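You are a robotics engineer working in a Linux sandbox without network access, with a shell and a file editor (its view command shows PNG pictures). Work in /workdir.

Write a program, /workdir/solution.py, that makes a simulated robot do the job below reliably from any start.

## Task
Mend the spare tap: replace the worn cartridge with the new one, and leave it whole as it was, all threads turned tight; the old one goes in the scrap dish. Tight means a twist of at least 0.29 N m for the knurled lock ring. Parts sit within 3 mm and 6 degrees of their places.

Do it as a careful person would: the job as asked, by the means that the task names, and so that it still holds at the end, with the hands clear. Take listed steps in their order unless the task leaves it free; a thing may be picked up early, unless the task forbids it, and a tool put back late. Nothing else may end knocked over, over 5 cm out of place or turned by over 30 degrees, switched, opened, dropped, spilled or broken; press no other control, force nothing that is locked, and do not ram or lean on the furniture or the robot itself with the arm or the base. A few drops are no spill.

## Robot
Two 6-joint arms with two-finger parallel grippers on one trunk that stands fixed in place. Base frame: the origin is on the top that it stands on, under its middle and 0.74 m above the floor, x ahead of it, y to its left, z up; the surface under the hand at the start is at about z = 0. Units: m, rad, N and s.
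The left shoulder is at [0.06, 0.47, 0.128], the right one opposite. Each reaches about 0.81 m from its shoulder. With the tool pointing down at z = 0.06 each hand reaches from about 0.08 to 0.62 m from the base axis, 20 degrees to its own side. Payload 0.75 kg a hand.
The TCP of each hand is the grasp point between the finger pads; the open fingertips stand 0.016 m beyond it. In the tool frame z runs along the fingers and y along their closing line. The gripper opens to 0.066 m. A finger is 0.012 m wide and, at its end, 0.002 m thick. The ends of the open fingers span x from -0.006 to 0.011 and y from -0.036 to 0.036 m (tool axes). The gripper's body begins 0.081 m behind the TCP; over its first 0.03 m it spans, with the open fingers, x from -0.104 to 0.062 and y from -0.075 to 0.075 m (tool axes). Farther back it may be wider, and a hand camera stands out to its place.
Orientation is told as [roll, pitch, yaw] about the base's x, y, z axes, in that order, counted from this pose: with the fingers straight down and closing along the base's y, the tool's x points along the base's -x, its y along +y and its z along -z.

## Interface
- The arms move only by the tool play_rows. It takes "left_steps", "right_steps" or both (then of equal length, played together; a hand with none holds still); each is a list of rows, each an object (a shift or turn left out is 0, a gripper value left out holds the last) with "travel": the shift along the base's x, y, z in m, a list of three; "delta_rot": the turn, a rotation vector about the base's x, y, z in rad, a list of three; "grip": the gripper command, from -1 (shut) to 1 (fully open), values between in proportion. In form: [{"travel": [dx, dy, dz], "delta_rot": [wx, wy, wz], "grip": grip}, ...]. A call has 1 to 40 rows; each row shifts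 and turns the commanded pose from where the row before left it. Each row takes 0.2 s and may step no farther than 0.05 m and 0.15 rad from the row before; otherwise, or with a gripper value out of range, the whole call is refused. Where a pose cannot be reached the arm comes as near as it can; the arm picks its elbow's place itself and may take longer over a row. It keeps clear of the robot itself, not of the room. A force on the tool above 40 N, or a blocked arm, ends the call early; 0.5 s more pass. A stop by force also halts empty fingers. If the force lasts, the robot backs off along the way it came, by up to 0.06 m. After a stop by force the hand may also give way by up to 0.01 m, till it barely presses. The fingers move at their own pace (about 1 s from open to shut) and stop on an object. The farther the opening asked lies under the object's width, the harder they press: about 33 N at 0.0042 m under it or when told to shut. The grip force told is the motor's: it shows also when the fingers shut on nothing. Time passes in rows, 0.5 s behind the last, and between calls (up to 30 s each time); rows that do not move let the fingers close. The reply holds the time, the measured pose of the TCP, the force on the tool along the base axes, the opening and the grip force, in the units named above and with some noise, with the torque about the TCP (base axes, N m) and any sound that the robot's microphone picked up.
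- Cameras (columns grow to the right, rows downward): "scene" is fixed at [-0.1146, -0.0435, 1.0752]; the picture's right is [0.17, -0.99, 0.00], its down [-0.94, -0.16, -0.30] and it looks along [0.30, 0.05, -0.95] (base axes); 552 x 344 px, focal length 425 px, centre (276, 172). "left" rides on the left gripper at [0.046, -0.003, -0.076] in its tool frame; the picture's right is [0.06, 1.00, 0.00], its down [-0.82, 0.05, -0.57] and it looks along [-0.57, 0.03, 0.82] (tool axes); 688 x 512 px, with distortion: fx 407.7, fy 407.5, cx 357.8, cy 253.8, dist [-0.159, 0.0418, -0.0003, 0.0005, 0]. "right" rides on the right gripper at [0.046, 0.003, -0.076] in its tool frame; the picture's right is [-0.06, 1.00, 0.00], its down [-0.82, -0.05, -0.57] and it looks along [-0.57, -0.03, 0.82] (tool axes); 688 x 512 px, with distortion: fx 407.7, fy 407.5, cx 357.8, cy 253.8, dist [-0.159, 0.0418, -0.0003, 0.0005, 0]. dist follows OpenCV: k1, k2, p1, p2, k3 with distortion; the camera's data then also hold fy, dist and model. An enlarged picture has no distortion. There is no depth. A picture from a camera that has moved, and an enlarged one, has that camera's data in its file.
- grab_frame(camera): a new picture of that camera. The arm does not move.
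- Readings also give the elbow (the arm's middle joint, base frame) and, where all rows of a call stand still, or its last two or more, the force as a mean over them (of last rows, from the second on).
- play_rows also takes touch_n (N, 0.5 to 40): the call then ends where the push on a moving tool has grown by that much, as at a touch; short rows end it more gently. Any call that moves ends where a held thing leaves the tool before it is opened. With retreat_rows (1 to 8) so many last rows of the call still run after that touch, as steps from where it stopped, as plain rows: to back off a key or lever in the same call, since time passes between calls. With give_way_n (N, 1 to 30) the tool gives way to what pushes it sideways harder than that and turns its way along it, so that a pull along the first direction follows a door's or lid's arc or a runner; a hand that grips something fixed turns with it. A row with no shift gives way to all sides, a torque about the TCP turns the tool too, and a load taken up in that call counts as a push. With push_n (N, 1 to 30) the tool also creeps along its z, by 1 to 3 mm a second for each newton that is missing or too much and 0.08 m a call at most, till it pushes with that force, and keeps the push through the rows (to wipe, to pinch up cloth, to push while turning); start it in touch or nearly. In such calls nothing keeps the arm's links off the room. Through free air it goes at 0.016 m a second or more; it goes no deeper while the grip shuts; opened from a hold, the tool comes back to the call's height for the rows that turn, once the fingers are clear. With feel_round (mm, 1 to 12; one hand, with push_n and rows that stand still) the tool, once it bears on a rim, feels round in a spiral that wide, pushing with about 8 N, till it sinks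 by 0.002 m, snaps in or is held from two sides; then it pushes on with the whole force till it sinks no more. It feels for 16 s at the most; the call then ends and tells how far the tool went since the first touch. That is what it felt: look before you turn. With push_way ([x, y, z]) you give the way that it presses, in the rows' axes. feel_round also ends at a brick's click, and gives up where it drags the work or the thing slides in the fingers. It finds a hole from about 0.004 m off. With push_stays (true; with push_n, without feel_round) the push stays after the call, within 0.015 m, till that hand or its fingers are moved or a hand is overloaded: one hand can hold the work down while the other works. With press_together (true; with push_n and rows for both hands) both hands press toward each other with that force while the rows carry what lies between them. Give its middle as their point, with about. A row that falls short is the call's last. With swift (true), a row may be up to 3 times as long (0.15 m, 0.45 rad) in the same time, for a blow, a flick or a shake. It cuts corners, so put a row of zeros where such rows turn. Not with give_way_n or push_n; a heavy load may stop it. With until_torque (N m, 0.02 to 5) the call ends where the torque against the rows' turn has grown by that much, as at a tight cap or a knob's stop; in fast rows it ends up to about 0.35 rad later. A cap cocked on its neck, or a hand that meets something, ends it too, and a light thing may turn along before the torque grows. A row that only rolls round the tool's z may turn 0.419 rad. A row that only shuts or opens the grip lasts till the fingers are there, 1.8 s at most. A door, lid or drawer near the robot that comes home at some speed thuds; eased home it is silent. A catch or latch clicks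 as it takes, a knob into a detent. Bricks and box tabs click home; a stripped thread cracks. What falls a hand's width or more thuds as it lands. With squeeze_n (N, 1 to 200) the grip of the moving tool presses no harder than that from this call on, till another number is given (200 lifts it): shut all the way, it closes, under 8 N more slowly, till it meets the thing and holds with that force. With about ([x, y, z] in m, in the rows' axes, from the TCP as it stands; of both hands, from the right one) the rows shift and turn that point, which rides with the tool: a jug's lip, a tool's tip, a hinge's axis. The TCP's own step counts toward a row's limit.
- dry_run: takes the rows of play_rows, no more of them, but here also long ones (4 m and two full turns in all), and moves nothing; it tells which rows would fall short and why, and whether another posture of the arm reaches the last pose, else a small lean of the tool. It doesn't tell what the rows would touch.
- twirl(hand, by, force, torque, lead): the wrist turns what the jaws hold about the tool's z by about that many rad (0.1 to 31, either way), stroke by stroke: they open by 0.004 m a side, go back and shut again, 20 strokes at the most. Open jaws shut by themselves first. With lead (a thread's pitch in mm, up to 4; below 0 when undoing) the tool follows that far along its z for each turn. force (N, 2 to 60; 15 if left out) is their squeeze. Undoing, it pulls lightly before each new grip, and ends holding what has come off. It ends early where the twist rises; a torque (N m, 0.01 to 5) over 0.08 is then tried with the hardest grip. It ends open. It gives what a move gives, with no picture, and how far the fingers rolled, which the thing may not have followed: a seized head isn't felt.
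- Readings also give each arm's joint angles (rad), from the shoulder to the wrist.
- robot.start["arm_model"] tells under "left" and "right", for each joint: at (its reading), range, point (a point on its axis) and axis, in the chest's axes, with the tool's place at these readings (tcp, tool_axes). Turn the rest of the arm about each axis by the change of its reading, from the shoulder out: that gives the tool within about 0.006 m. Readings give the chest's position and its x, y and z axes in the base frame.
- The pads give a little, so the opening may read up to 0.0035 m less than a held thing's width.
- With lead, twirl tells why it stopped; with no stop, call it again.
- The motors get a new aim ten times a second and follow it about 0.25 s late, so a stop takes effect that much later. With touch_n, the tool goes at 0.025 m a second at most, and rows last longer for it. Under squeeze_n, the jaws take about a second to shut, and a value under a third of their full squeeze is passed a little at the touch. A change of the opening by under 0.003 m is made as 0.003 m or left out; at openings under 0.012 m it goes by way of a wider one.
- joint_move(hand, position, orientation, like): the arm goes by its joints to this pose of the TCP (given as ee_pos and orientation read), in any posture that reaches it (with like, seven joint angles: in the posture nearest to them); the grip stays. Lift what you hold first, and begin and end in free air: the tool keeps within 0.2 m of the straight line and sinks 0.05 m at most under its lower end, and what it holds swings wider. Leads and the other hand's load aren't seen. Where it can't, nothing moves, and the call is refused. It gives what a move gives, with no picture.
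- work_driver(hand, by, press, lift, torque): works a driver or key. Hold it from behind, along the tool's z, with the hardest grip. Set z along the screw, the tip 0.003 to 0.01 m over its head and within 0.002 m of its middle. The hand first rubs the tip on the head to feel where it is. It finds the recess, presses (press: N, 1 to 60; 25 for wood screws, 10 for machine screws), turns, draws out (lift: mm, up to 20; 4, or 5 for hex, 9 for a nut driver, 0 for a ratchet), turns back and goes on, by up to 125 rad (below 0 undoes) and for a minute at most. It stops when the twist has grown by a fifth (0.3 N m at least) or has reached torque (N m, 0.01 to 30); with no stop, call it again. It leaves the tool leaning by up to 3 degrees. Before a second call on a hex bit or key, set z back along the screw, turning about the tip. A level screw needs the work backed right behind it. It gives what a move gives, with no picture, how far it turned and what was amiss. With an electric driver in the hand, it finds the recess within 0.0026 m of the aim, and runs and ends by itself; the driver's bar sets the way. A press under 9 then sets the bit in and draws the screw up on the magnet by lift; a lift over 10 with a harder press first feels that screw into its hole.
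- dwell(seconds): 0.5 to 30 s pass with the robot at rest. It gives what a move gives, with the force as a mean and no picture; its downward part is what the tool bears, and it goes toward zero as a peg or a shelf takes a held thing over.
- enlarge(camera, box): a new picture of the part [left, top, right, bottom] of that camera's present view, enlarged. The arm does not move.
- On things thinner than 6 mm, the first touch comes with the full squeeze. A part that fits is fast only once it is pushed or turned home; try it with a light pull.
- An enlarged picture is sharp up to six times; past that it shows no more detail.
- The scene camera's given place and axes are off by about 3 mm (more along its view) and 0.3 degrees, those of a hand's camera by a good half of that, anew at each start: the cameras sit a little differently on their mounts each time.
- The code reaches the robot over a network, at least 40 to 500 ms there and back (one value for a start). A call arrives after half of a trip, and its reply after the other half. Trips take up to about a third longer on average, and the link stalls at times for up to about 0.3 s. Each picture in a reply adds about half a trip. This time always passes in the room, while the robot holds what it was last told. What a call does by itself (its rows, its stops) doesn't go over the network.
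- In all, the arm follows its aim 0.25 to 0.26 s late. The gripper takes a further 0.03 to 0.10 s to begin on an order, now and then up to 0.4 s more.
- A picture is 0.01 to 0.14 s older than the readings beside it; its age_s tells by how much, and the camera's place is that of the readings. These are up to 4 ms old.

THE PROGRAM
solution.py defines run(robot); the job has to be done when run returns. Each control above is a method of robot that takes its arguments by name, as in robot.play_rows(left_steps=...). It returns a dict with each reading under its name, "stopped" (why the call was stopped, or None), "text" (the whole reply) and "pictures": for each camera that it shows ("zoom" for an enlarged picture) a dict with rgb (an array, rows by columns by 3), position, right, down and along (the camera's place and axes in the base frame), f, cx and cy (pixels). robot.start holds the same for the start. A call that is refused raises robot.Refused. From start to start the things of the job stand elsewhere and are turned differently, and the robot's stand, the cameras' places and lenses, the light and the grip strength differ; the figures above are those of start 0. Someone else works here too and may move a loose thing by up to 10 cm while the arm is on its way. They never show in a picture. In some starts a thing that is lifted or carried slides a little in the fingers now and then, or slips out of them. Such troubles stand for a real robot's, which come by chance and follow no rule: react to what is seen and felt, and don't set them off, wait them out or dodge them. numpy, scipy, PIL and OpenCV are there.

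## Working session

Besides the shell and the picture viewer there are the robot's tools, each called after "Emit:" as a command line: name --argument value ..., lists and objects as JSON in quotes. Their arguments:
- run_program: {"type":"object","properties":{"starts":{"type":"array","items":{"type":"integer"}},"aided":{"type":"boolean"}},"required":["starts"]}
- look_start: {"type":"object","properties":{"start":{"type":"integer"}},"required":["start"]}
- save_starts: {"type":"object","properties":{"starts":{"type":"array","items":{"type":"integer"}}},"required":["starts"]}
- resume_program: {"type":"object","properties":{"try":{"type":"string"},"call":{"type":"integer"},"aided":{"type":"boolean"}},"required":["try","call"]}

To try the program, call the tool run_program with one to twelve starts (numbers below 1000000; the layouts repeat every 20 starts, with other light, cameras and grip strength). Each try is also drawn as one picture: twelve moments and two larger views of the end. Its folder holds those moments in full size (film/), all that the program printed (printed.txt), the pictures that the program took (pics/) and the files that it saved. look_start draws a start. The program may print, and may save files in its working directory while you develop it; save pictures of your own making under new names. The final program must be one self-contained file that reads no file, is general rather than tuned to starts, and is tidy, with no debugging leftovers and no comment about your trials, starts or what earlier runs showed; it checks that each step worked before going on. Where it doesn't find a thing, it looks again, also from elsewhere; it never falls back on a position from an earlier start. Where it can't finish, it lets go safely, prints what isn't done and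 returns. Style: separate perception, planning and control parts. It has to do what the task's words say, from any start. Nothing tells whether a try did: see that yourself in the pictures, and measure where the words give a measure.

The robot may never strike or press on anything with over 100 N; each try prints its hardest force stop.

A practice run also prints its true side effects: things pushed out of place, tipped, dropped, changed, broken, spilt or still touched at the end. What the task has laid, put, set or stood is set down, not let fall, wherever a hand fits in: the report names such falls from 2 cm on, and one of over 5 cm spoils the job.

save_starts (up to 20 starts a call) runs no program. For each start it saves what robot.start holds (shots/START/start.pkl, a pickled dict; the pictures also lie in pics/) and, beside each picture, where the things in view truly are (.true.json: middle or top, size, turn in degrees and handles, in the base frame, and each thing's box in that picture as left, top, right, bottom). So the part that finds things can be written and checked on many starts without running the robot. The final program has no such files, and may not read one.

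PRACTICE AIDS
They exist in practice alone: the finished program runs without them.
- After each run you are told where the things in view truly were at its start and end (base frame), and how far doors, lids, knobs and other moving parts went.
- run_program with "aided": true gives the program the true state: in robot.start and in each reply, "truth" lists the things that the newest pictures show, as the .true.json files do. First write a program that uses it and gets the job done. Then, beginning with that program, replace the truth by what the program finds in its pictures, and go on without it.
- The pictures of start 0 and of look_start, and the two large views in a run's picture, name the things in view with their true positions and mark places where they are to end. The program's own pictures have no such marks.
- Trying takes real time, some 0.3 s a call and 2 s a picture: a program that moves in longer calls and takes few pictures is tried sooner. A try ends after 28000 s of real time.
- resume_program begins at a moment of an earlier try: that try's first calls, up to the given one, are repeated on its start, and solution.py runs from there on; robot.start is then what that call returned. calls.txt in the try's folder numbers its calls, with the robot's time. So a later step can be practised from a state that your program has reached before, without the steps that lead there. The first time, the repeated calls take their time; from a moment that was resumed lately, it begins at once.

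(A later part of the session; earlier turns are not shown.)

```bash
cd /workdir; ls; ls runs | tail -5; ls runs/019_start14; wc runs/019_start14/notes.txt; cat runs/019_start14/notes.txt | head -200
```

```text
dev
old
pics
runs
shots
solution.py
src
start0
018_start16
018_start18
018_start31
018_start34
019_start14
calls.txt
cp_0.pkl
cp_1.pkl
cp_2.pkl
cp_3.pkl
film
film.png
log.pkl
notes.txt
pics
printed.txt
solution.py
start.pkl
  81  993 5281 runs/019_start14/notes.txt
== 0 find the tap (call 2, t 5)
  look 4 l at [ 10 351 194] 204 0.97 inn [ 9.3 11.8  2.2] st [ 0.2 -1.   0.1]
  look 6 l at [ -3 220 211] 238 0.96 inn [-2.9  0.5  1.3] st [ 0.1 -1.1  0.1]
== DONE (call 6, t 12)
   end tap handle [-33.   0. 168.] -90.0 0 [152. 184.]
   end cover dome [  0.   0. 129.] -90.0 0 [109. 149.]
   end new cartridge [  45. -185.   47.] -60.0 0 [ 9. 84.]
   end scrap dish [ -55. -275.   22.] -90.0 0 [ 9. 34.]
  SHORT 7 left hand would fall short row 23, 24, 25, 26, 27, 28, 29, 30, 31, 32, 33, 34, 35, 36, 37, 38, 39, 40 (row 23: the arm would meet the robot's body; short by 0.004 m and 0.0 rad; no clear posture reaches the last pose from here;
   limit 77.19999999999987
  SHORT 8 left hand would fall short row 23, 24, 25, 26, 27, 28, 29, 30, 31, 32, 33, 34, 35, 36, 37, 38, 39, 40 (row 23: the arm would meet the robot's body; short by 0.004 m and 0.0 rad; no clear posture reaches the last pose from here;
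   limit 77.19999999999987
== 1 take off the handle (call 8, t 12)
  look 10 l at [  0  -1 210] 78 0.96 inn [-0.2 -0.8  0.1] st [-0.  -1.1  0.1]
    near handle 0.57 56 [  0.9  -0.6 152. ] err [ 0.9 -0.6 -0.2] 0.3
  ~ 12 pop
    pull True x1 w 43.2 grip 32.4
  look 16 l at [-16 164  70] 39 0.83 inn [-0.2 -2.1 -0.1] st [-0.  -1.   0.1]
    held handle 0.65 64 [-12.5 163.1  41.8] err [ 4.5 -1.9 -5.4] 0.1 slide [-3.3  0.5  5.8  0.3 -2.1 -0.4]
    lower True calls 21-23 miss [-0.2  0.5 -0.8 -0.1  0.2 -0.1] F [-2.  7. -3.]
  look 25 l at [-18 166  65] 45 0.87 inn [-0.1 -0.  -0.1] st [-0.1 -1.   0.1]
    near handle 0.72 70 [-19.1 167.    9. ] err [-0.1  0.  -0.2] 1.3
== 2 take off the cover dome (call 25, t 55)
  look 27 l at [  2   1 192] 114 0.84 inn [0.7 0.9 0.3] st [-0.1 -0.4  0.1]
    near cover dome 0.86 160 [ -0.1  -0.2 108.9] err [-0.1 -0.2 -0.1] (yaw -0)
  ~ 33 pop
    pull True x1 w 56.4 grip 32.5
  look 37 l at [-33 234  87] 104 0.99 inn [ 0.3  0.1 -0.5] st [ 0.1 -0.4  0.1]
    held cover dome 0.86 123 [-33.  234.   50.7] err [ 0.   0.  -0.3] (yaw 1) slide [ 0.   0.2 -0.4 -0.1 -0.3 -0. ]
    lower True calls 42-45 miss [ 0.3  0.5  0.7  0.  -0.1  0.2] F [-1.  4. -2.]
  look 47 l at [-35 236  73] 91 0.98 inn [ 0.4 -0.1 -0. ] st [ 0.1 -0.4  0. ]
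    near cover dome 0.86 165 [-34.3 235.5   9. ] err [-0.3  0.5 -0. ] (yaw -0)
== 3 take off the heat limit ring (call 47, t 106)
  look 49 l at [ -6  37 191] 118 0.83 inn [-0.5 -0.8  0.5] st [-0. -0.  0.]
    near heat limit ring 0.74 75 [ -0.    0.4 134.3] err [-0.   0.4  0.8] (yaw -0)
  look 51 l at [ -1  11 178] 95 0.75 inn [ 0.4  0.7 -0.5] st [-0.1  0.   0.1]
    near heat limit ring 0.74 75 [ -0.   -0.1 134.5] err [-0.  -0.1  1. ] (yaw -0)
  look 53 l at [ -1   8 188] 107 0.84 inn [-0.5  0.3  0.3] st [-0.   0.   0.1]
    near heat limit ring 0.71 72 [ -0.1   0.3 134.5] err [-0.1  0.3  1. ] (yaw -0)
  look 55 l at [  0   4 190] 106 0.85 inn [-0.1  0.1  0. ] st [-0.1  0.1  0.1]
    near heat limit ring 0.66 68 [ -0.2   0.4 134.7] err [-0.2  0.4  1.2] (yaw -0)
    pull True x1 w 29.9 grip 31.5
  MOVED 65 tap stand [-1.  1.  0.] -1.0
  ! 65 stopped in row 6 (left hand): the force on the tool passed its limit at 40 N (the readings are from after the stop); the commanded pose is now the mea
Trying again: the heat limit ring is not in the fingers.
  look 68 l at [  3 327 189] 171 0.85 inn [ 0.2 -0.4 -0.2] st [-0.5  0.4  0. ]
    anywhere heat limit ring 0.00 0  TRUE [  0.    2.  140.5] yaw -132.0  tilt 21
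  look 70 l at [  0 216 206] 186 0.82 inn [ 0.4 -0.3  0.2] st [-1.   0.5 -0.2]
    anywhere heat limit ring 0.00 0  TRUE [  0.    2.  140.5] yaw -132.0  tilt 21
  ! 71 stopped in row 7 (left hand): the arm was blocked (upper arm on something outside); the commanded pose is now the measured one
  look 72 l at [-20 346 185] 182 0.93 inn [ 0.  -1.4  0.9] st [-1.3  0.5 -0.3]
    anywhere heat limit ring 0.00 0  
  look 74 l at [111 401 164] 104 0.93 inn [ 0.5  0.6 -1.2] st [-1.1  0.1 -0.3]
    anywhere heat limit ring 0.00 0  
  look 76 l at [  1 111 213] 180 0.89 inn [-0.   0.5  0.3] st [-1.5 -0.  -0.5]
    anywhere heat limit ring 0.00 0 [   5.9 -135.1    9. ] err [   5.9 -137.1 -131.5] (yaw -132) truetilt 21
Traceback (most recent call last):
  File "solution.py", line 1587, in run
    try: main(SPY)
         ~~~~^^^^^
  File "solution.py", line 1600, in main
    do_steps(job,1)
    ~~~~~~~~^^^^^^^
  File "solution.py", line 1572, in do_steps
    print(f'== {i} {name} (call {SPY.n}, t {SPY.t:.0f})'); step()
                                                           ~~~~^^
  File "solution.py", line 1445, in <lambda>
    yield f"take off the {part}", lambda part=part: self.take_off(part)
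                                                    ~~~~~~~~~~~~~^^^^^^
  File "solution.py", line 1392, in take_off
    self.transfer(self.left, part, lambda picture: rest, lambda place: place.p[1] > TAP_ZONE)
    ~~~~~~~~~~~~~^^^^^^^^^^^^^^^^^^^^^^^^^^^^^^^^^^^^^^^^^^^^^^^^^^^^^^^^^^^^^^^^^^^^^^^^^^^^
  File "solution.py", line 1312, in transfer
    grasp = self.approach(hand, part)
  File "solution.py", line 1200, in approach
    self.search(hand, part)
    ~~~~~~~~~~~^^^^^^^^^^^^
  File "solution.py", line 1194, in search
    raise Failure(f"the {part} is not to be found")
<run_path>.Failure: the heat limit ring is not to be found
```

```bash
cd /workdir; wc -l src/* dev/*; cat src/00_head.py src/35_plan.py src/40_arm.py
```

```text
    99 src/00_head.py
    27 src/10_model.py
   199 src/20_camera.py
   195 src/21_bench.py
   173 src/22_shape.py
    33 src/23_parts.py
    83 src/30_calib.py
    92 src/35_plan.py
   164 src/40_arm.py
    92 src/41_hand.py
   314 src/50_job.py
    17 dev/an1.py
    27 dev/an2.py
    21 dev/an3.py
    64 dev/ba.pkl
    80 dev/ba.py
  5055 dev/ba2.pkl
    44 dev/ba2.py
    36 dev/ba3.py
    47 dev/ba4.py
    34 dev/base0.py
    47 dev/dims.py
    26 dev/e1.py
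    66 dev/e10.py
    74 dev/e11.py
    55 dev/e12.py
    16 dev/e13.py
    23 dev/e14.py
    26 dev/e15.py
    30 dev/e2.py
    40 dev/e3.py
    15 dev/e4.py
    32 dev/e5.py
    38 dev/e6.py
    47 dev/e7.py
    55 dev/e8.py
    64 dev/e9.py
    36 dev/ex.py
    58 dev/fing.py
     2 dev/full.py
    11 dev/full2.py
   118 dev/harness.py
    25 dev/kin.py
    38 dev/lib.py
     2 dev/mk.sh
    12 dev/prof.py
    33 dev/rp.py
    12 dev/t1.py
    15 dev/t2.py
     6 dev/t3.py
    15 dev/t4.py
    16 dev/t5.py
    14 dev/t6.py
     7 dev/t7.py
     7 dev/t8.py
    11 dev/top.py
    28 dev/tri.py
    36 dev/ts.py
     6 dev/v.py
     5 dev/v2.py
    48 dev/vis0.py
  8111 total
"""Replace the cartridge of the spare tap.

The tap is taken apart from the top down, the cartridges are swapped and the
parts go back on in the order of the leaflet.

All places are given in the bench frame: its origin lies on the table under the
tap's axis, x points to the tap's back plate, y along the board to the pegs, z up.
"""
import copy
from dataclasses import dataclass

import cv2
import numpy as np
from scipy.spatial.transform import Rotation

MM = 0.001
DEG = np.pi / 180
UP = np.array([0.0, 0.0, 1.0])
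FINGERS_DOWN = np.diag([-1.0, 1.0, -1.0])


class Failure(Exception):
    """A step that cannot be finished."""


class Setback(Exception):
    """A step that went wrong and can be tried again."""


def mm(*values):
    return np.array(values, float) * MM


def unit(vectors):
    return vectors / (np.linalg.norm(vectors, axis=-1, keepdims=True) + 1e-12)


def turn(rotvec):
    return cv2.Rodrigues(np.array(rotvec, float))[0]


def rotvec_of(matrix):
    return Rotation.from_matrix(matrix).as_rotvec()


def wrap(angle, period=2 * np.pi):
    return (angle + period / 2) % period - period / 2


@dataclass
class Pose:
    """A place p and the axes R (as columns) of a frame."""
    p: np.ndarray
    R: np.ndarray

    def __matmul__(self, other):
        return Pose(self.p + self.R @ other.p, self.R @ other.R)

    def inverse(self):
        return Pose(-self.R.T @ self.p, self.R.T)

    def apply(self, points):
        return np.asarray(points) @ self.R.T + self.p

    def moved(self, twist):
        """Shifted by twist[:3] and turned about its own place by twist[3:]."""
        return Pose(self.p + twist[:3], turn(twist[3:]) @ self.R)

    def shifted(self, shift):
        return Pose(self.p + shift, self.R)

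    def twist_to(self, other):
        return np.r_[other.p - self.p, rotvec_of(other.R @ self.R.T)]

    def raised_to(self, height):
        return Pose(np.r_[self.p[:2], height], self.R)

    def turned(self, angle):
        """Turned about the upright through its own place."""
        return Pose(self.p, turn(angle * UP) @ self.R)

    @property
    def yaw(self):
        return np.arctan2(-self.R[0, 1], self.R[1, 1])

    @property
    def tilt(self):
        return np.arccos(min(1.0, abs(self.R[2, 2])))


def upright(place, yaw=0.0):
    return Pose(np.array(place, float), turn(yaw * UP))


def tool_pose(place, yaw):
    """The tool at a place with its fingers straight down."""
    return Pose(np.array(place, float), turn(yaw * UP) @ FINGERS_DOWN)


# =============================================================================
# Planning
# =============================================================================

@dataclass(frozen=True, eq=False)
class Part:
    """A thing of the job and how it is handled."""
    name: str
    shape: Shape
    seat: float = 0.0       # the height of its foot in the tap
    entry: float = 0.0      # the height of its foot at which it may first catch on the tap
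    hold: float = 0.0       # how far over its foot the TCP takes it
    width: float = 0.0      # what the gripper reads on it
    opening: float = 0.0    # with which the fingers come down over it
    facing: float = 0.0     # the tool's yaw against its own

    def __repr__(self):
        return self.name


HANDLE = Part("handle", HANDLE_SHAPE, *mm(152, 170, 22, 43, 66), facing=-20 * DEG)
DOME = Part("cover dome", DOME_SHAPE, *mm(109, 139, 36, 56.2, 66))
LIMIT = Part("heat limit ring", LIMIT_SHAPE, *mm(134, 150, 17.5, 30, 48))
LOCK = Part("lock ring", LOCK_SHAPE, *mm(113, 136, 20, 49.5, 66))
WASHER = Part("thrust ring", WASHER_SHAPE, *mm(126, 150, 14.5, 35, 52))
WORN = Part("worn cartridge", WORN_SHAPE, *mm(91, 126, 73, 9, 40), facing=np.pi / 2)
NEW = Part("new cartridge", NEW_SHAPE, *mm(91, 126, 73, 9, 40), facing=np.pi / 2)
DISH = Part("scrap dish", DISH_SHAPE)

# What covers the cartridge, from the top down, and where each part waits meanwhile.
RESTS = {HANDLE: mm(-15, 165, 9), DOME: mm(-35, 235, 9), LIMIT: mm(45, 215, 18),
         LOCK: mm(-45, 303, 9), WASHER: mm(45, 285, 18)}
SNAPS = {DOME: 36 * MM, HANDLE: 14 * MM}    # the opening with which the fingertips press them home

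DISH_FLOOR = 4 * MM
THREAD_PITCH, THREAD_TURNS = 2 * MM, 3
STROKE_FROM, STROKE = -145 * DEG, 225 * DEG
TIGHT = 0.55    # N m as read: 0.29 with a margin, and the wrist's own friction
TAP_ZONE = 135 * MM
CLEARANCE = 9 * MM


def free_level(place, places):
    """The height over which nothing stands in the strip of the bench that place lies in."""
    def strip(y):
        return np.sign(y) * (abs(y) > TAP_ZONE + MM)

    tops = [pose.p[2] + part.shape.height for part, pose in places.items() if strip(pose.p[1]) == strip(place[1])]
    return max(tops + [40 * MM if strip(place[1]) else 121 * MM]) + CLEARANCE


def route(hand, goal, hang, places):
    """Waypoints to goal that keep what hangs under the TCP above all on the way."""
    start = hand.pose
    run = goal.p[1] - start.p[1] + 1e-9
    borders = sorted(share for y in (-TAP_ZONE, TAP_ZONE) if 0 < (share := (y - start.p[1]) / run) < 1)
    waypoints = [start]
    for share in [0.0] + borders + [1.0]:
        pose = hand.between(start, goal, share)
        pose = pose.raised_to(max(pose.p[2], free_level(pose.p, places) + hang))
        if min(np.linalg.norm(pose.p - other.p) for other in (waypoints[-1], goal)) > 4 * MM:
            waypoints.append(pose)
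    return waypoints[1:] + [goal]


def grasp_of(hand, part, place):
    """The tool's pose for taking a part that stands at place."""
    yaw = hand.facing
    if part.shape.period:
        yaw += wrap(place.yaw + part.facing - yaw, part.shape.period)
    return tool_pose(place.p + part.hold * UP, yaw)


def release_of(hand, part, hold, target):
    """The tool's pose that brings a part, held at hold in the tool's frame, to target."""
    spin = wrap((target @ hold.inverse()).yaw - hand.facing)
    if part.shape.period:
        spin -= wrap(spin, part.shape.period)
    return target.turned(-spin) @ hold.inverse()


def is_at(part, place, target):
    turned = wrap(place.yaw - target.yaw, part.shape.period) if part.shape.period else 0.0
    return np.linalg.norm(place.p - target.p) < 3.5 * MM and abs(turned) < 6 * DEG


def lookouts(hand):
    """Poses from which a hand's camera sees its side of the bench, and then the rest."""
    spots = [(0, 340, 190), (0, 220, 210), (-40, 440, 170), (110, 400, 170), (0, 110, 215)]
    return [tool_pose(mm(x, hand.sign * y, z), hand.facing) for x, y, z in spots]


# =============================================================================
# Control
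# =============================================================================

JOINTS = [0, 1, 3, 4, 5, 6]
STIFFNESS = np.array([150.0, 300.0, 300.0, 40.0, 70.0, 20.0])    # N m / rad
SWING_LIMIT = 1.344    # past this angle of the first joint the arm meets the robot's body


class Chain:
    """An arm's kinematics as the robot reckons them."""

    def __init__(self, start, side):
        model = start["arm_model"][side]
        chest = Pose(np.array(start["chest position"]), np.array(start["chest axes"], float).T)
        self.at = np.array(model["at"])[JOINTS]
        self.limits = np.array(model["range"])[JOINTS]
        self.points = chest.apply(np.array(model["point"])[JOINTS])
        self.axes = unit(np.array(model["axis"])[JOINTS] @ chest.R.T)
        u, _, vt = np.linalg.svd(np.array(model["tool_axes"]).T)
        self.tool = chest @ Pose(np.array(model["tcp"]), u @ vt)

    def forward(self, q):
        """The tool's pose and its Jacobian."""
        link, points, axes = Pose(np.zeros(3), np.eye(3)), [], []
        for point, axis, angle in zip(self.points, self.axes, q - self.at):
            points.append(link.apply(point))
            axes.append(link.R @ axis)
            rotation = turn(axis * angle)
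            link = link @ Pose(point - rotation @ point, rotation)
        pose = link @ self.tool
        return pose, np.hstack([np.cross(axes, pose.p - np.array(points)), axes]).T


def levers(q):
    """How far the upper arm and the forearm each reach out level."""
    return 0.3 * np.sin(q[1]) + 0.06 * np.cos(q[1]), 0.3 * np.sin(q[1] + q[2])


class Link:
    """The calls to the robot, its latest readings and the sounds that it has heard."""

    def __init__(self, robot):
        self.robot = robot
        self.state = dict(robot.start)
        self.sounds = ""

    def call(self, name, **arguments):
        reply = getattr(self.robot, name)(**arguments)
        self.state.update(reply)
        self.sounds += f" {reply.get('heard') or ''}"
        return reply

    def picture(self, camera):
        return Picture(self.call("grab_frame", camera=camera)["pictures"][camera])


class Arm:
    """Moves one arm along paths of joint readings, making up for sag and friction joint by joint."""

    def __init__(self, link, side):
        self.link, self.side = link, side
        self.chain = Chain(link.state, side)
        self.aim = self.pose
        self.bias = np.zeros(6)
        self.stopped = None

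    def reading(self, name):
        return self.link.state[f"{self.side}_{name}"]

    @property
    def pose(self):
        axes = Rotation.from_euler("xyz", self.reading("orientation")).as_matrix() @ FINGERS_DOWN
        return Pose(np.array(self.reading("ee_pos")), axes)

    @property
    def q(self):
        """The joint angles, sharpened by the finer reading of the tool's place."""
        q = np.array(self.reading("joint angles"))[JOINTS]
        pose, jacobian = self.chain.forward(q)
        weights = np.array([5.0, 5.0, 5.0, 1.0, 1.0, 1.0])
        system = np.vstack([jacobian * weights[:, None], np.eye(6)])
        return q + np.linalg.lstsq(system, np.r_[pose.twist_to(self.pose) * weights, np.zeros(6)], rcond=None)[0]

    @property
    def opening(self):
        return self.reading("gripper_width")

    @property
    def twist(self):
        """The torque on the tool about the upright, counter-clockwise from above."""
        return self.reading("ft_torque")[2]

    def lead(self, q, way):
        """How far the aim must lie beyond q for joints that move in the given ways (-1 to 1)."""
        upper, fore = levers(q)
        sag = np.array([0, -0.062 * upper - 0.045 * fore, -0.028 * fore, 0, 0, 0])
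        friction = np.array([0.002, 0.005 + 0.03 * (upper + fore), 0.0075, 0.003, 0.0043, 0.002])
        return sag + friction * way + self.bias

    def rows_through(self, aims):
        """The rows that send the motors through the given joint aims."""
        rows = []
        for q in aims:
            pose = self.chain.forward(np.r_[min(q[0], SWING_LIMIT), q[1:]])[0]
            twist = self.aim.twist_to(pose)
            parts = int(max(np.linalg.norm(twist[:3]) / 0.049, np.linalg.norm(twist[3:]) / 0.149)) + 1
            rows += parts * [{"travel": list(twist[:3] / parts), "delta_rot": list(twist[3:] / parts)}]
            self.aim = pose
        return rows

    def grip_rows(self, opening):
        """The rows that take all strain off the arm and then work the fingers."""
        if opening is None or abs(opening - self.opening) < 2 * MM:
            return []
        q = self.q
        return self.rows_through([q + self.lead(q, 0)]) + [{"grip": 2 * opening / FULL_OPENING - 1}]

    def play(self, rows, **options):
        for first in range(0, len(rows), 40):
            reply = self.link.call("play_rows", **{f"{self.side}_steps": rows[first:first + 40]}, **options)
            self.stopped = reply["stopped"]
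            if self.stopped:
                self.aim = self.pose
                break

    def jump(self, place, yaw):
        """Goes by the joints through free air to a place of the robot's frame."""
        self.link.call("joint_move", hand=self.side, position=list(place), orientation=[0.0, 0.0, yaw])
        self.aim = tool_pose(place, yaw)

    def grip(self, opening):
        self.play(self.grip_rows(opening))

    def follow(self, path, opening=None, free=True, push=None, **options):
        """Sets the opening and goes along a path. In free air it learns its bias; push is a force to end with."""
        previous, way, aims = self.q, np.zeros(6), []
        for q in path:
            change = q - previous
            way = np.clip(way * (way * change > 0) + change / 0.002, -1, 1)
            if not aims:
                aims.append(previous + self.lead(previous, way))
            aims.append(q + self.lead(q, way))
            previous = q
        if push is None:
            aims += [aims[-1], previous + self.lead(previous, 0)]
        else:
            torques = self.chain.forward(previous)[1][:3].T @ push
            pressing = previous + self.lead(previous, np.clip(torques / 0.5, -1, 1)) + torques / STIFFNESS
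            aims += list(np.linspace(aims[-1], pressing, int(np.linalg.norm(push) / 4) + 2)[1:]) + [pressing]
        self.play(self.grip_rows(opening) + self.rows_through(aims), **options)
        if free and not self.stopped:
            miss = previous - self.q
            self.bias += np.where(abs(miss) > 0.008, 0.8, 0.4) * miss * abs(way)

    def roll(self, angle, step=0.4, opening=None, **options):
        """Sets the opening and turns the wrist alone, counter-clockwise from above; tells how far it got."""
        rows, before = self.grip_rows(opening), self.q[5]
        count, axis = int(abs(angle) / step) + 1, -self.aim.R[:, 2]
        self.aim = self.aim.moved(np.r_[np.zeros(3), axis * angle])
        self.play(rows + count * [{"delta_rot": list(axis * angle / count)}], **options)
        return abs(self.q[5] - before)
```

```bash
cd /workdir; cat src/41_hand.py src/50_job.py
```

```text
def eased(length, speed, last):
    """The shares of a way at which rows end, so that they shrink from speed to last."""
    shares, done = [], 0.0
    while done < length or not shares:
        done = min(length, done + min(speed, max(0.55 * (length - done), last)))
        shares.append(done / length if length else 1.0)
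    return shares


class Hand:
    """An arm with its camera, worked in true poses of the bench frame."""

    def __init__(self, arm, bench):
        self.arm = arm
        self.calibration = Calibration(arm.chain, bench)
        self.sign = 1 if arm.side == "left" else -1
        self.facing = -self.sign * np.pi / 2    # the yaw at which its camera looks at the tap
        self.mount = None
        self.fitted = False

    @property
    def pose(self):
        return self.calibration.true_pose(self.arm.q)

    def unwound(self, pose):
        """A pose's yaw, counted from the middle of the wrist's range."""
        return wrap(pose.yaw + self.sign * 65 * DEG)

    def between(self, start, goal, share):
        turning = self.unwound(goal) - self.unwound(start)
        return start.moved(start.twist_to(goal.turned(-turning)) * share).turned(turning * share)

    def path(self, goals, speed):
        """Joint readings along straight lines through the goals, slowing at each; None if out of reach."""
        start, q, path = self.pose, self.arm.q, []
        for goal in goals:
            turning = abs(self.unwound(goal) - self.unwound(start)) + abs(goal.tilt - start.tilt)
            length = max(np.linalg.norm(goal.p - start.p), turning * max(speed / 0.14, 0.08))
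            for share in eased(length, speed, 1.2 * MM if goal is goals[-1] else 8 * MM):
                q = self.calibration.joints_for(self.between(start, goal, share), q)
                if q is None:
                    return None
                path.append(q)
            start = goal
        return path

    def reaches(self, *goals):
        return self.path(goals, 0.1) is not None

    def move(self, *goals, speed=35 * MM, **options):
        """Goes through the goals at speed, which is the way of one row."""
        path = self.path(goals, speed)
        if path is None:
            raise Failure(f"the {self.arm.side} arm cannot reach a pose")
        self.arm.follow(path, **options)

    def settle(self, goal, within=0.6 * MM):
        """Goes to goal through free air and corrects till the tool is there."""
        for _ in range(3):
            error = self.pose.twist_to(goal)
            if np.linalg.norm(error[:3] * [1, 1, 0.6]) < within and np.linalg.norm(error[3:]) < 1.5 * DEG:
                return
            self.move(goal, speed=10 * MM)

    def lower(self, goal):
        """Goes straight down to goal in short steps, wriggling past what catches; tells whether it got there."""
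        give = (self.arm.chain.forward(self.arm.q)[1][2] ** 2 / STIFFNESS).sum()
        step, wriggles = np.clip(12 * give, 5 * MM, 10 * MM), list(mm(1.5, 3))
        while True:
            aim = goal.raised_to(max(goal.p[2], self.pose.p[2] - step))
            self.move(aim, speed=4 * MM, free=False)
            if self.pose.p[2] < aim.p[2] + 3 * MM:
                if aim.p[2] <= goal.p[2]:
                    return True
            elif wriggles:
                aim = goal.raised_to(self.pose.p[2] - 3 * MM)
                self.move(*map(aim.shifted, Edges.circle(wriggles.pop(0), 0, 8).points), aim, free=False)
            else:
                return False

    def look(self, things):
        """Takes a picture, brings the calibration up to date, and gives the picture at its true pose."""
        picture = self.arm.link.picture(self.arm.side)
        mount = self.arm.pose.inverse() @ picture.pose
        if self.mount is None and self.arm.opening > FULL_OPENING - 2 * MM:
            self.mount = fit_mount(picture.at(mount), self.arm.opening)
        mount = self.mount or mount
        picture.mask = finger_mask(picture.at(mount), self.arm.opening)
        self.fitted = self.calibration.update(picture, self.arm.q, mount, things)
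        return picture.at(self.pose @ mount)


class Worker:
    """Finds, takes, carries and fits parts, and keeps track of where they are."""

    def __init__(self, link, left, right):
        self.link, self.left, self.right = link, left, right
        self.places = {part: upright(part.seat * UP) for part in (*RESTS, WORN)}
        self.seats = {}      # each part's place in the stand's frame, as it was seen before it came off
        self.carried = {}    # for each hand, a part and its pose in the tool's frame

    # ---- looking

    def things(self, but=None):
        """The shapes and poses of what may hide something."""
        known = list(self.places.items()) + [(part, hand.pose @ hold) for hand, (part, hold) in self.carried.items()]
        return [(part.shape, pose) for part, pose in known if part is not but]

    def look(self, hand):
        return hand.look(self.things())

    def spot(self, part, picture):
        """Looks for a part where it should be, and else in all the picture; tells whether it was found."""
        others, sighting = self.things(but=part), Sighting(None, 0.0, 0)
        if part in self.places:
            sighting = find_near(picture, part.shape, self.places.pop(part), others)
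        if sighting.share < 0.55:
            sighting = find_anywhere(picture, part.shape, others)
        if sighting.share >= 0.55:
            self.places[part] = upright(sighting.pose.p, sighting.pose.yaw)
        return part in self.places

    def search(self, hand, part):
        for pose in lookouts(hand):
            if hand.reaches(pose):
                self.travel(hand, pose)
                if self.spot(part, self.look(hand)):
                    return
        raise Failure(f"the {part} is not to be found")

    def approach(self, hand, part):
        """Brings the open hand over a part, and gives the grasp that its picture from there asks for."""
        for _ in range(6):
            if part not in self.places:
                self.search(hand, part)
            grasp = grasp_of(hand, part, self.places[part])
            hover = grasp.raised_to(free_level(grasp.p, self.places) + FINGER_REACH)
            away = np.linalg.norm(hand.pose.twist_to(hover) * [1, 1, 0.2, 0, 0, 0.03])
            if max(away, abs(hand.arm.opening - part.opening)) > 5 * MM:
                self.travel(hand, hover, opening=part.opening)
            if self.spot(part, self.look(hand)):
                grasp = grasp_of(hand, part, self.places[part])
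                if np.linalg.norm(hand.pose.twist_to(grasp) * [1, 1, 0, 0, 0, 0.03]) < 6 * MM:
                    return grasp
        raise Failure(f"the {part} does not stay where it is seen")

    def check_hold(self, hand):
        part, _ = self.carried[hand]
        if abs(hand.arm.opening - part.width) > 4 * MM:
            del self.carried[hand]
            raise Setback(f"the {part} is not in the fingers")

    def update_hold(self, hand, picture):
        part, hold = self.carried[hand]
        sighting = find_held(picture, part.shape, hand.pose, hold, self.things(but=part))
        if sighting.share >= 0.5:
            slide = hold.twist_to(hand.pose.inverse() @ sighting.pose)
            within_noise = np.linalg.norm(slide[:3]) < 2.5 * MM and np.linalg.norm(slide[3:5]) < 3 * DEG
            self.carried[hand] = part, hold.moved(slide * (0.5 if within_noise else 1.0))

    # ---- moving

    def hang(self, hand):
        """How far the fingers, or what they carry, reach under the TCP."""
        return max(FINGER_REACH, self.carried[hand][1].p[2] if hand in self.carried else 0.0)

    def travel(self, hand, goal, **options):
        hand.move(*route(hand, goal, self.hang(hand), self.places), **options)
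        if hand in self.carried:
            self.check_hold(hand)

    def rise(self, hand, along=None, **options):
        """Goes straight up into free air, from where it is or along the upright through a pose."""
        pose = along or hand.pose
        height = max(hand.pose.p[2], free_level(pose.p, self.places) + self.hang(hand))
        hand.move(pose.raised_to(height), speed=10 * MM, **options)

    def come_down(self, hand, part, grasp):
        """Puts the open fingers round a part."""
        hand.settle(grasp.raised_to(hand.pose.p[2]), within=1.5 * MM)
        hand.move(grasp, speed=8 * MM, opening=part.opening)
        if hand.arm.stopped or hand.pose.p[2] > grasp.p[2] + 3 * MM:
            raise Setback(f"the fingers do not get round the {part}")
        hand.settle(grasp)

    def pull(self, hand, forces):
        """Pulls straight up, harder and harder; tells whether the hand came up."""
        start = hand.pose
        for force in forces:
            hand.move(start.shifted(4 * MM * UP), speed=4 * MM, free=False, push=force * UP)
            if hand.pose.p[2] > start.p[2] + 2.5 * MM:
                return True
        return False

    def pick(self, hand, part, grasp):
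        seated = part.seat and abs(self.places[part].p[2] - part.seat) < 3.5 * MM
        if seated:
            self.seats.setdefault(part, hand.calibration.stand.inverse() @ self.places[part])
        if seated and part is LOCK:
            self.unscrew(hand, grasp)
        else:
            self.come_down(hand, part, grasp)
            hand.arm.grip(0.0)
        hold = hand.pose.inverse() @ self.places.pop(part)
        self.carried[hand] = part, Pose(hold.p * [1, 0, 1], hold.R)
        self.check_hold(hand)
        if seated and not self.pull(hand, (0, 6, 11, 16, 21)):
            self.places[part] = hand.pose @ self.carried.pop(hand)[1]
            raise Setback(f"the {part} does not come off")
        self.rise(hand, along=tool_pose(grasp.p, hand.pose.yaw), free=False)
        self.check_hold(hand)

    def put(self, hand, part, target_of):
        """Sets the carried part down at the pose that target_of gives for the latest picture."""
        target = target_of(None)
        for attempt in range(5):
            release = release_of(hand, part, self.carried[hand][1], target)
            hover = release.shifted((free_level(target.p, self.places) - target.p[2]) * UP)
            if attempt and np.linalg.norm(hand.pose.twist_to(hover) * [1, 1, 0.3, 0.05, 0.05, 0.05]) < 5 * MM:
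                break
            self.travel(hand, hover)
            picture = self.look(hand)
            self.update_hold(hand, picture)
            target = target_of(picture)
        in_tap = target.p[2] > 50 * MM
        entry = release.shifted((part.entry - target.p[2] if in_tap else 12 * MM) * UP)
        hand.settle(hover, within=2 * MM)
        hand.move(entry, speed=8 * MM)
        self.check_hold(hand)
        hand.settle(entry)
        down = hand.lower(release.shifted(-MM * UP))
        self.check_hold(hand)
        if not down:
            self.rise(hand, along=release, free=False)
            raise Setback(f"the {part} does not go down")
        if in_tap and part is not LOCK:
            hand.move(release.shifted(-MM * UP), free=False, push=-5 * UP)
        del self.carried[hand]
        self.places[part] = target
        self.rise(hand, opening=part.opening)

    def transfer(self, hand, part, target_of, arrived):
        """Takes a part to its target, whatever befalls it on the way, till it is seen to have arrived."""
        for _ in range(8):
            try:
                if hand not in self.carried:
                    grasp = self.approach(hand, part)
                    if arrived(self.places[part]):
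                        return
                    self.pick(hand, part, grasp)
                self.put(hand, part, target_of)
            except Setback as setback:
                print(f"Trying again: {setback}.")
                if hand not in self.carried:
                    self.rise(hand, opening=part.opening)
        raise Failure(f"the {part} could not be brought to its place")

    # ---- fastening

    def unscrew(self, hand, grasp):
        """Undoes the lock ring stroke by stroke, and ends holding it."""
        start = tool_pose(grasp.p, STROKE_FROM)
        hand.move(start.raised_to(hand.pose.p[2]))
        self.come_down(hand, LOCK, start)
        for stroke in range(1, 11):
            hand.arm.roll(STROKE, opening=0.0)
            turns = stroke * STROKE / (2 * np.pi)
            if abs(hand.arm.opening - LOCK.width) > 4 * MM:
                raise Setback("the fingers have missed the lock ring")
            if turns > THREAD_TURNS and self.pull(hand, (0,)):
                self.places[LOCK] = upright(hand.pose.p - LOCK.hold * UP)
                return
            hand.arm.roll(-STROKE, opening=LOCK.opening)
            hand.settle(start.shifted(min(turns, THREAD_TURNS) * THREAD_PITCH * UP))
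        raise Failure("the lock ring does not come off its thread")

    def screw(self, hand):
        """Turns the lock ring down its thread till it is tight; tells whether it became so."""
        start = tool_pose(self.places[LOCK].p * [1, 1, 0] + (LOCK.seat + LOCK.hold) * UP, STROKE_FROM + STROKE)
        hand.move(start.raised_to(hand.pose.p[2]))
        self.come_down(hand, LOCK, start.shifted(THREAD_TURNS * THREAD_PITCH * UP))
        turns, tight = 0.0, False
        for _ in range(10):
            step = 0.15 if turns < THREAD_TURNS - 0.8 else 0.07
            turned = hand.arm.roll(-STROKE, step, opening=0.0, until_torque=0.25)
            turns += turned / (2 * np.pi)
            if abs(hand.arm.opening - LOCK.width) > 4 * MM:
                break
            tight = bool(hand.arm.stopped) and self.tighten(hand)
            if tight:
                break
            hand.arm.roll(turned, opening=LOCK.opening)
            hand.settle(start.shifted(max(THREAD_TURNS - turns, 0) * THREAD_PITCH * UP))
        self.places[LOCK] = upright(start.p - LOCK.hold * UP)
        self.rise(hand, opening=LOCK.opening)
        return tight

    @staticmethod
    def tighten(hand):
        for _ in range(12):
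            hand.arm.roll(-0.8 * DEG)
            if hand.arm.twist >= TIGHT:
                return True
        return False

    def snap(self, hand, part):
        """Presses on a part's top with the fingertips; tells whether it was heard to snap home."""
        place = self.places[part]
        top = part.seat + part.shape.solids[:, 2].max() + FINGER_REACH
        touch = tool_pose(np.r_[place.p[:2], top], hand.pose.yaw)
        hand.move(touch.shifted(6 * MM * UP), speed=8 * MM, opening=SNAPS[part])
        hand.settle(touch.shifted(6 * MM * UP))
        for force in (16, 21, 26):
            hand.move(touch, speed=4 * MM, free=False, push=-force * UP)
            if "snap" in self.link.sounds:
                break
        hand.move(touch.shifted(6 * MM * UP), speed=4 * MM, free=False)
        self.rise(hand)
        return "snap" in self.link.sounds


class Job(Worker):
    """The steps of the repair."""

    def take_off(self, part):
        rest = upright(RESTS[part])
        self.transfer(self.left, part, lambda picture: rest, lambda place: place.p[1] > TAP_ZONE)

    def scrap(self):
        def in_dish(picture):
            if picture is not None:
                self.spot(DISH, picture)
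            if DISH not in self.places:
                self.search(self.right, DISH)
            return upright(self.places[DISH].p + DISH_FLOOR * UP)

        self.transfer(self.right, WORN, in_dish, lambda place: np.linalg.norm(place.p - in_dish(None).p) < 28 * MM)

    def seat_of(self, hand, part):
        seen = self.seats[WORN if part is NEW else part]
        return hand.calibration.stand @ upright(np.r_[seen.p[:2], part.seat], seen.yaw)

    def fit(self, hand, part, above=0.0):
        def seat(picture):
            return self.seat_of(hand, part).shifted(above * UP)

        self.transfer(hand, part, seat, lambda place: is_at(part, place, seat(None)))

    def put_back(self, part):
        hand = self.left
        for _ in range(3):
            self.link.sounds = ""
            self.fit(hand, part, above=THREAD_TURNS * THREAD_PITCH * (part is LOCK))
            if part is LOCK:
                fast = self.screw(hand)
            elif part in SNAPS:
                fast = "snap" in self.link.sounds or self.snap(hand, part)
            else:
                return
            self.approach(hand, part)
            if fast and is_at(part, self.places[part], self.seat_of(hand, part)):
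                return
        raise Failure(f"the {part} does not become fast")

    def get_ready(self, hand):
        """Calibrates a hand from the end of the board inward."""
        for pose in lookouts(hand)[:2]:
            self.travel(hand, pose)
            picture = self.look(hand)
            if hand is self.right:
                for part in {NEW, DISH} - set(self.places):
                    self.spot(part, picture)

    def stand_by(self, hand):
        self.travel(hand, lookouts(hand)[0])

    def steps(self):
        yield "find the tap", lambda: self.get_ready(self.left)
        for part in RESTS:
            yield f"take off the {part}", lambda part=part: self.take_off(part)
        yield "find the new cartridge and the dish", lambda: self.get_ready(self.right)
        yield "put the worn cartridge in the scrap dish", self.scrap
        yield "fit the new cartridge", lambda: (self.fit(self.right, NEW), self.stand_by(self.right))
        for part in reversed(RESTS):
            yield f"put back the {part}", lambda part=part: self.put_back(part)
        yield "take the hands away", lambda: self.stand_by(self.left)


def find_hands(link):
    """Finds the bench with the scene camera, if need be with the arms out of its way."""
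    arms = Arm(link, "left"), Arm(link, "right")
    bench = find_bench(Picture(link.state["pictures"]["scene"]))
    for x, y in ((0.3, 0.47), (0.24, 0.3), (0.16, 0.4)):
        if bench is None:
            for arm, sign in zip(arms, (1, -1)):
                arm.jump((x, sign * y, 0.3), 0.0)
            bench = find_bench(link.picture("scene"))
    if bench is None:
        raise Failure("the tap's board is not to be seen")
    hands = [Hand(arm, bench) for arm in arms]
    for hand in hands:
        ready = bench @ lookouts(hand)[0].raised_to(0.24)
        hand.arm.jump(ready.p, ready.yaw)
    return hands
```

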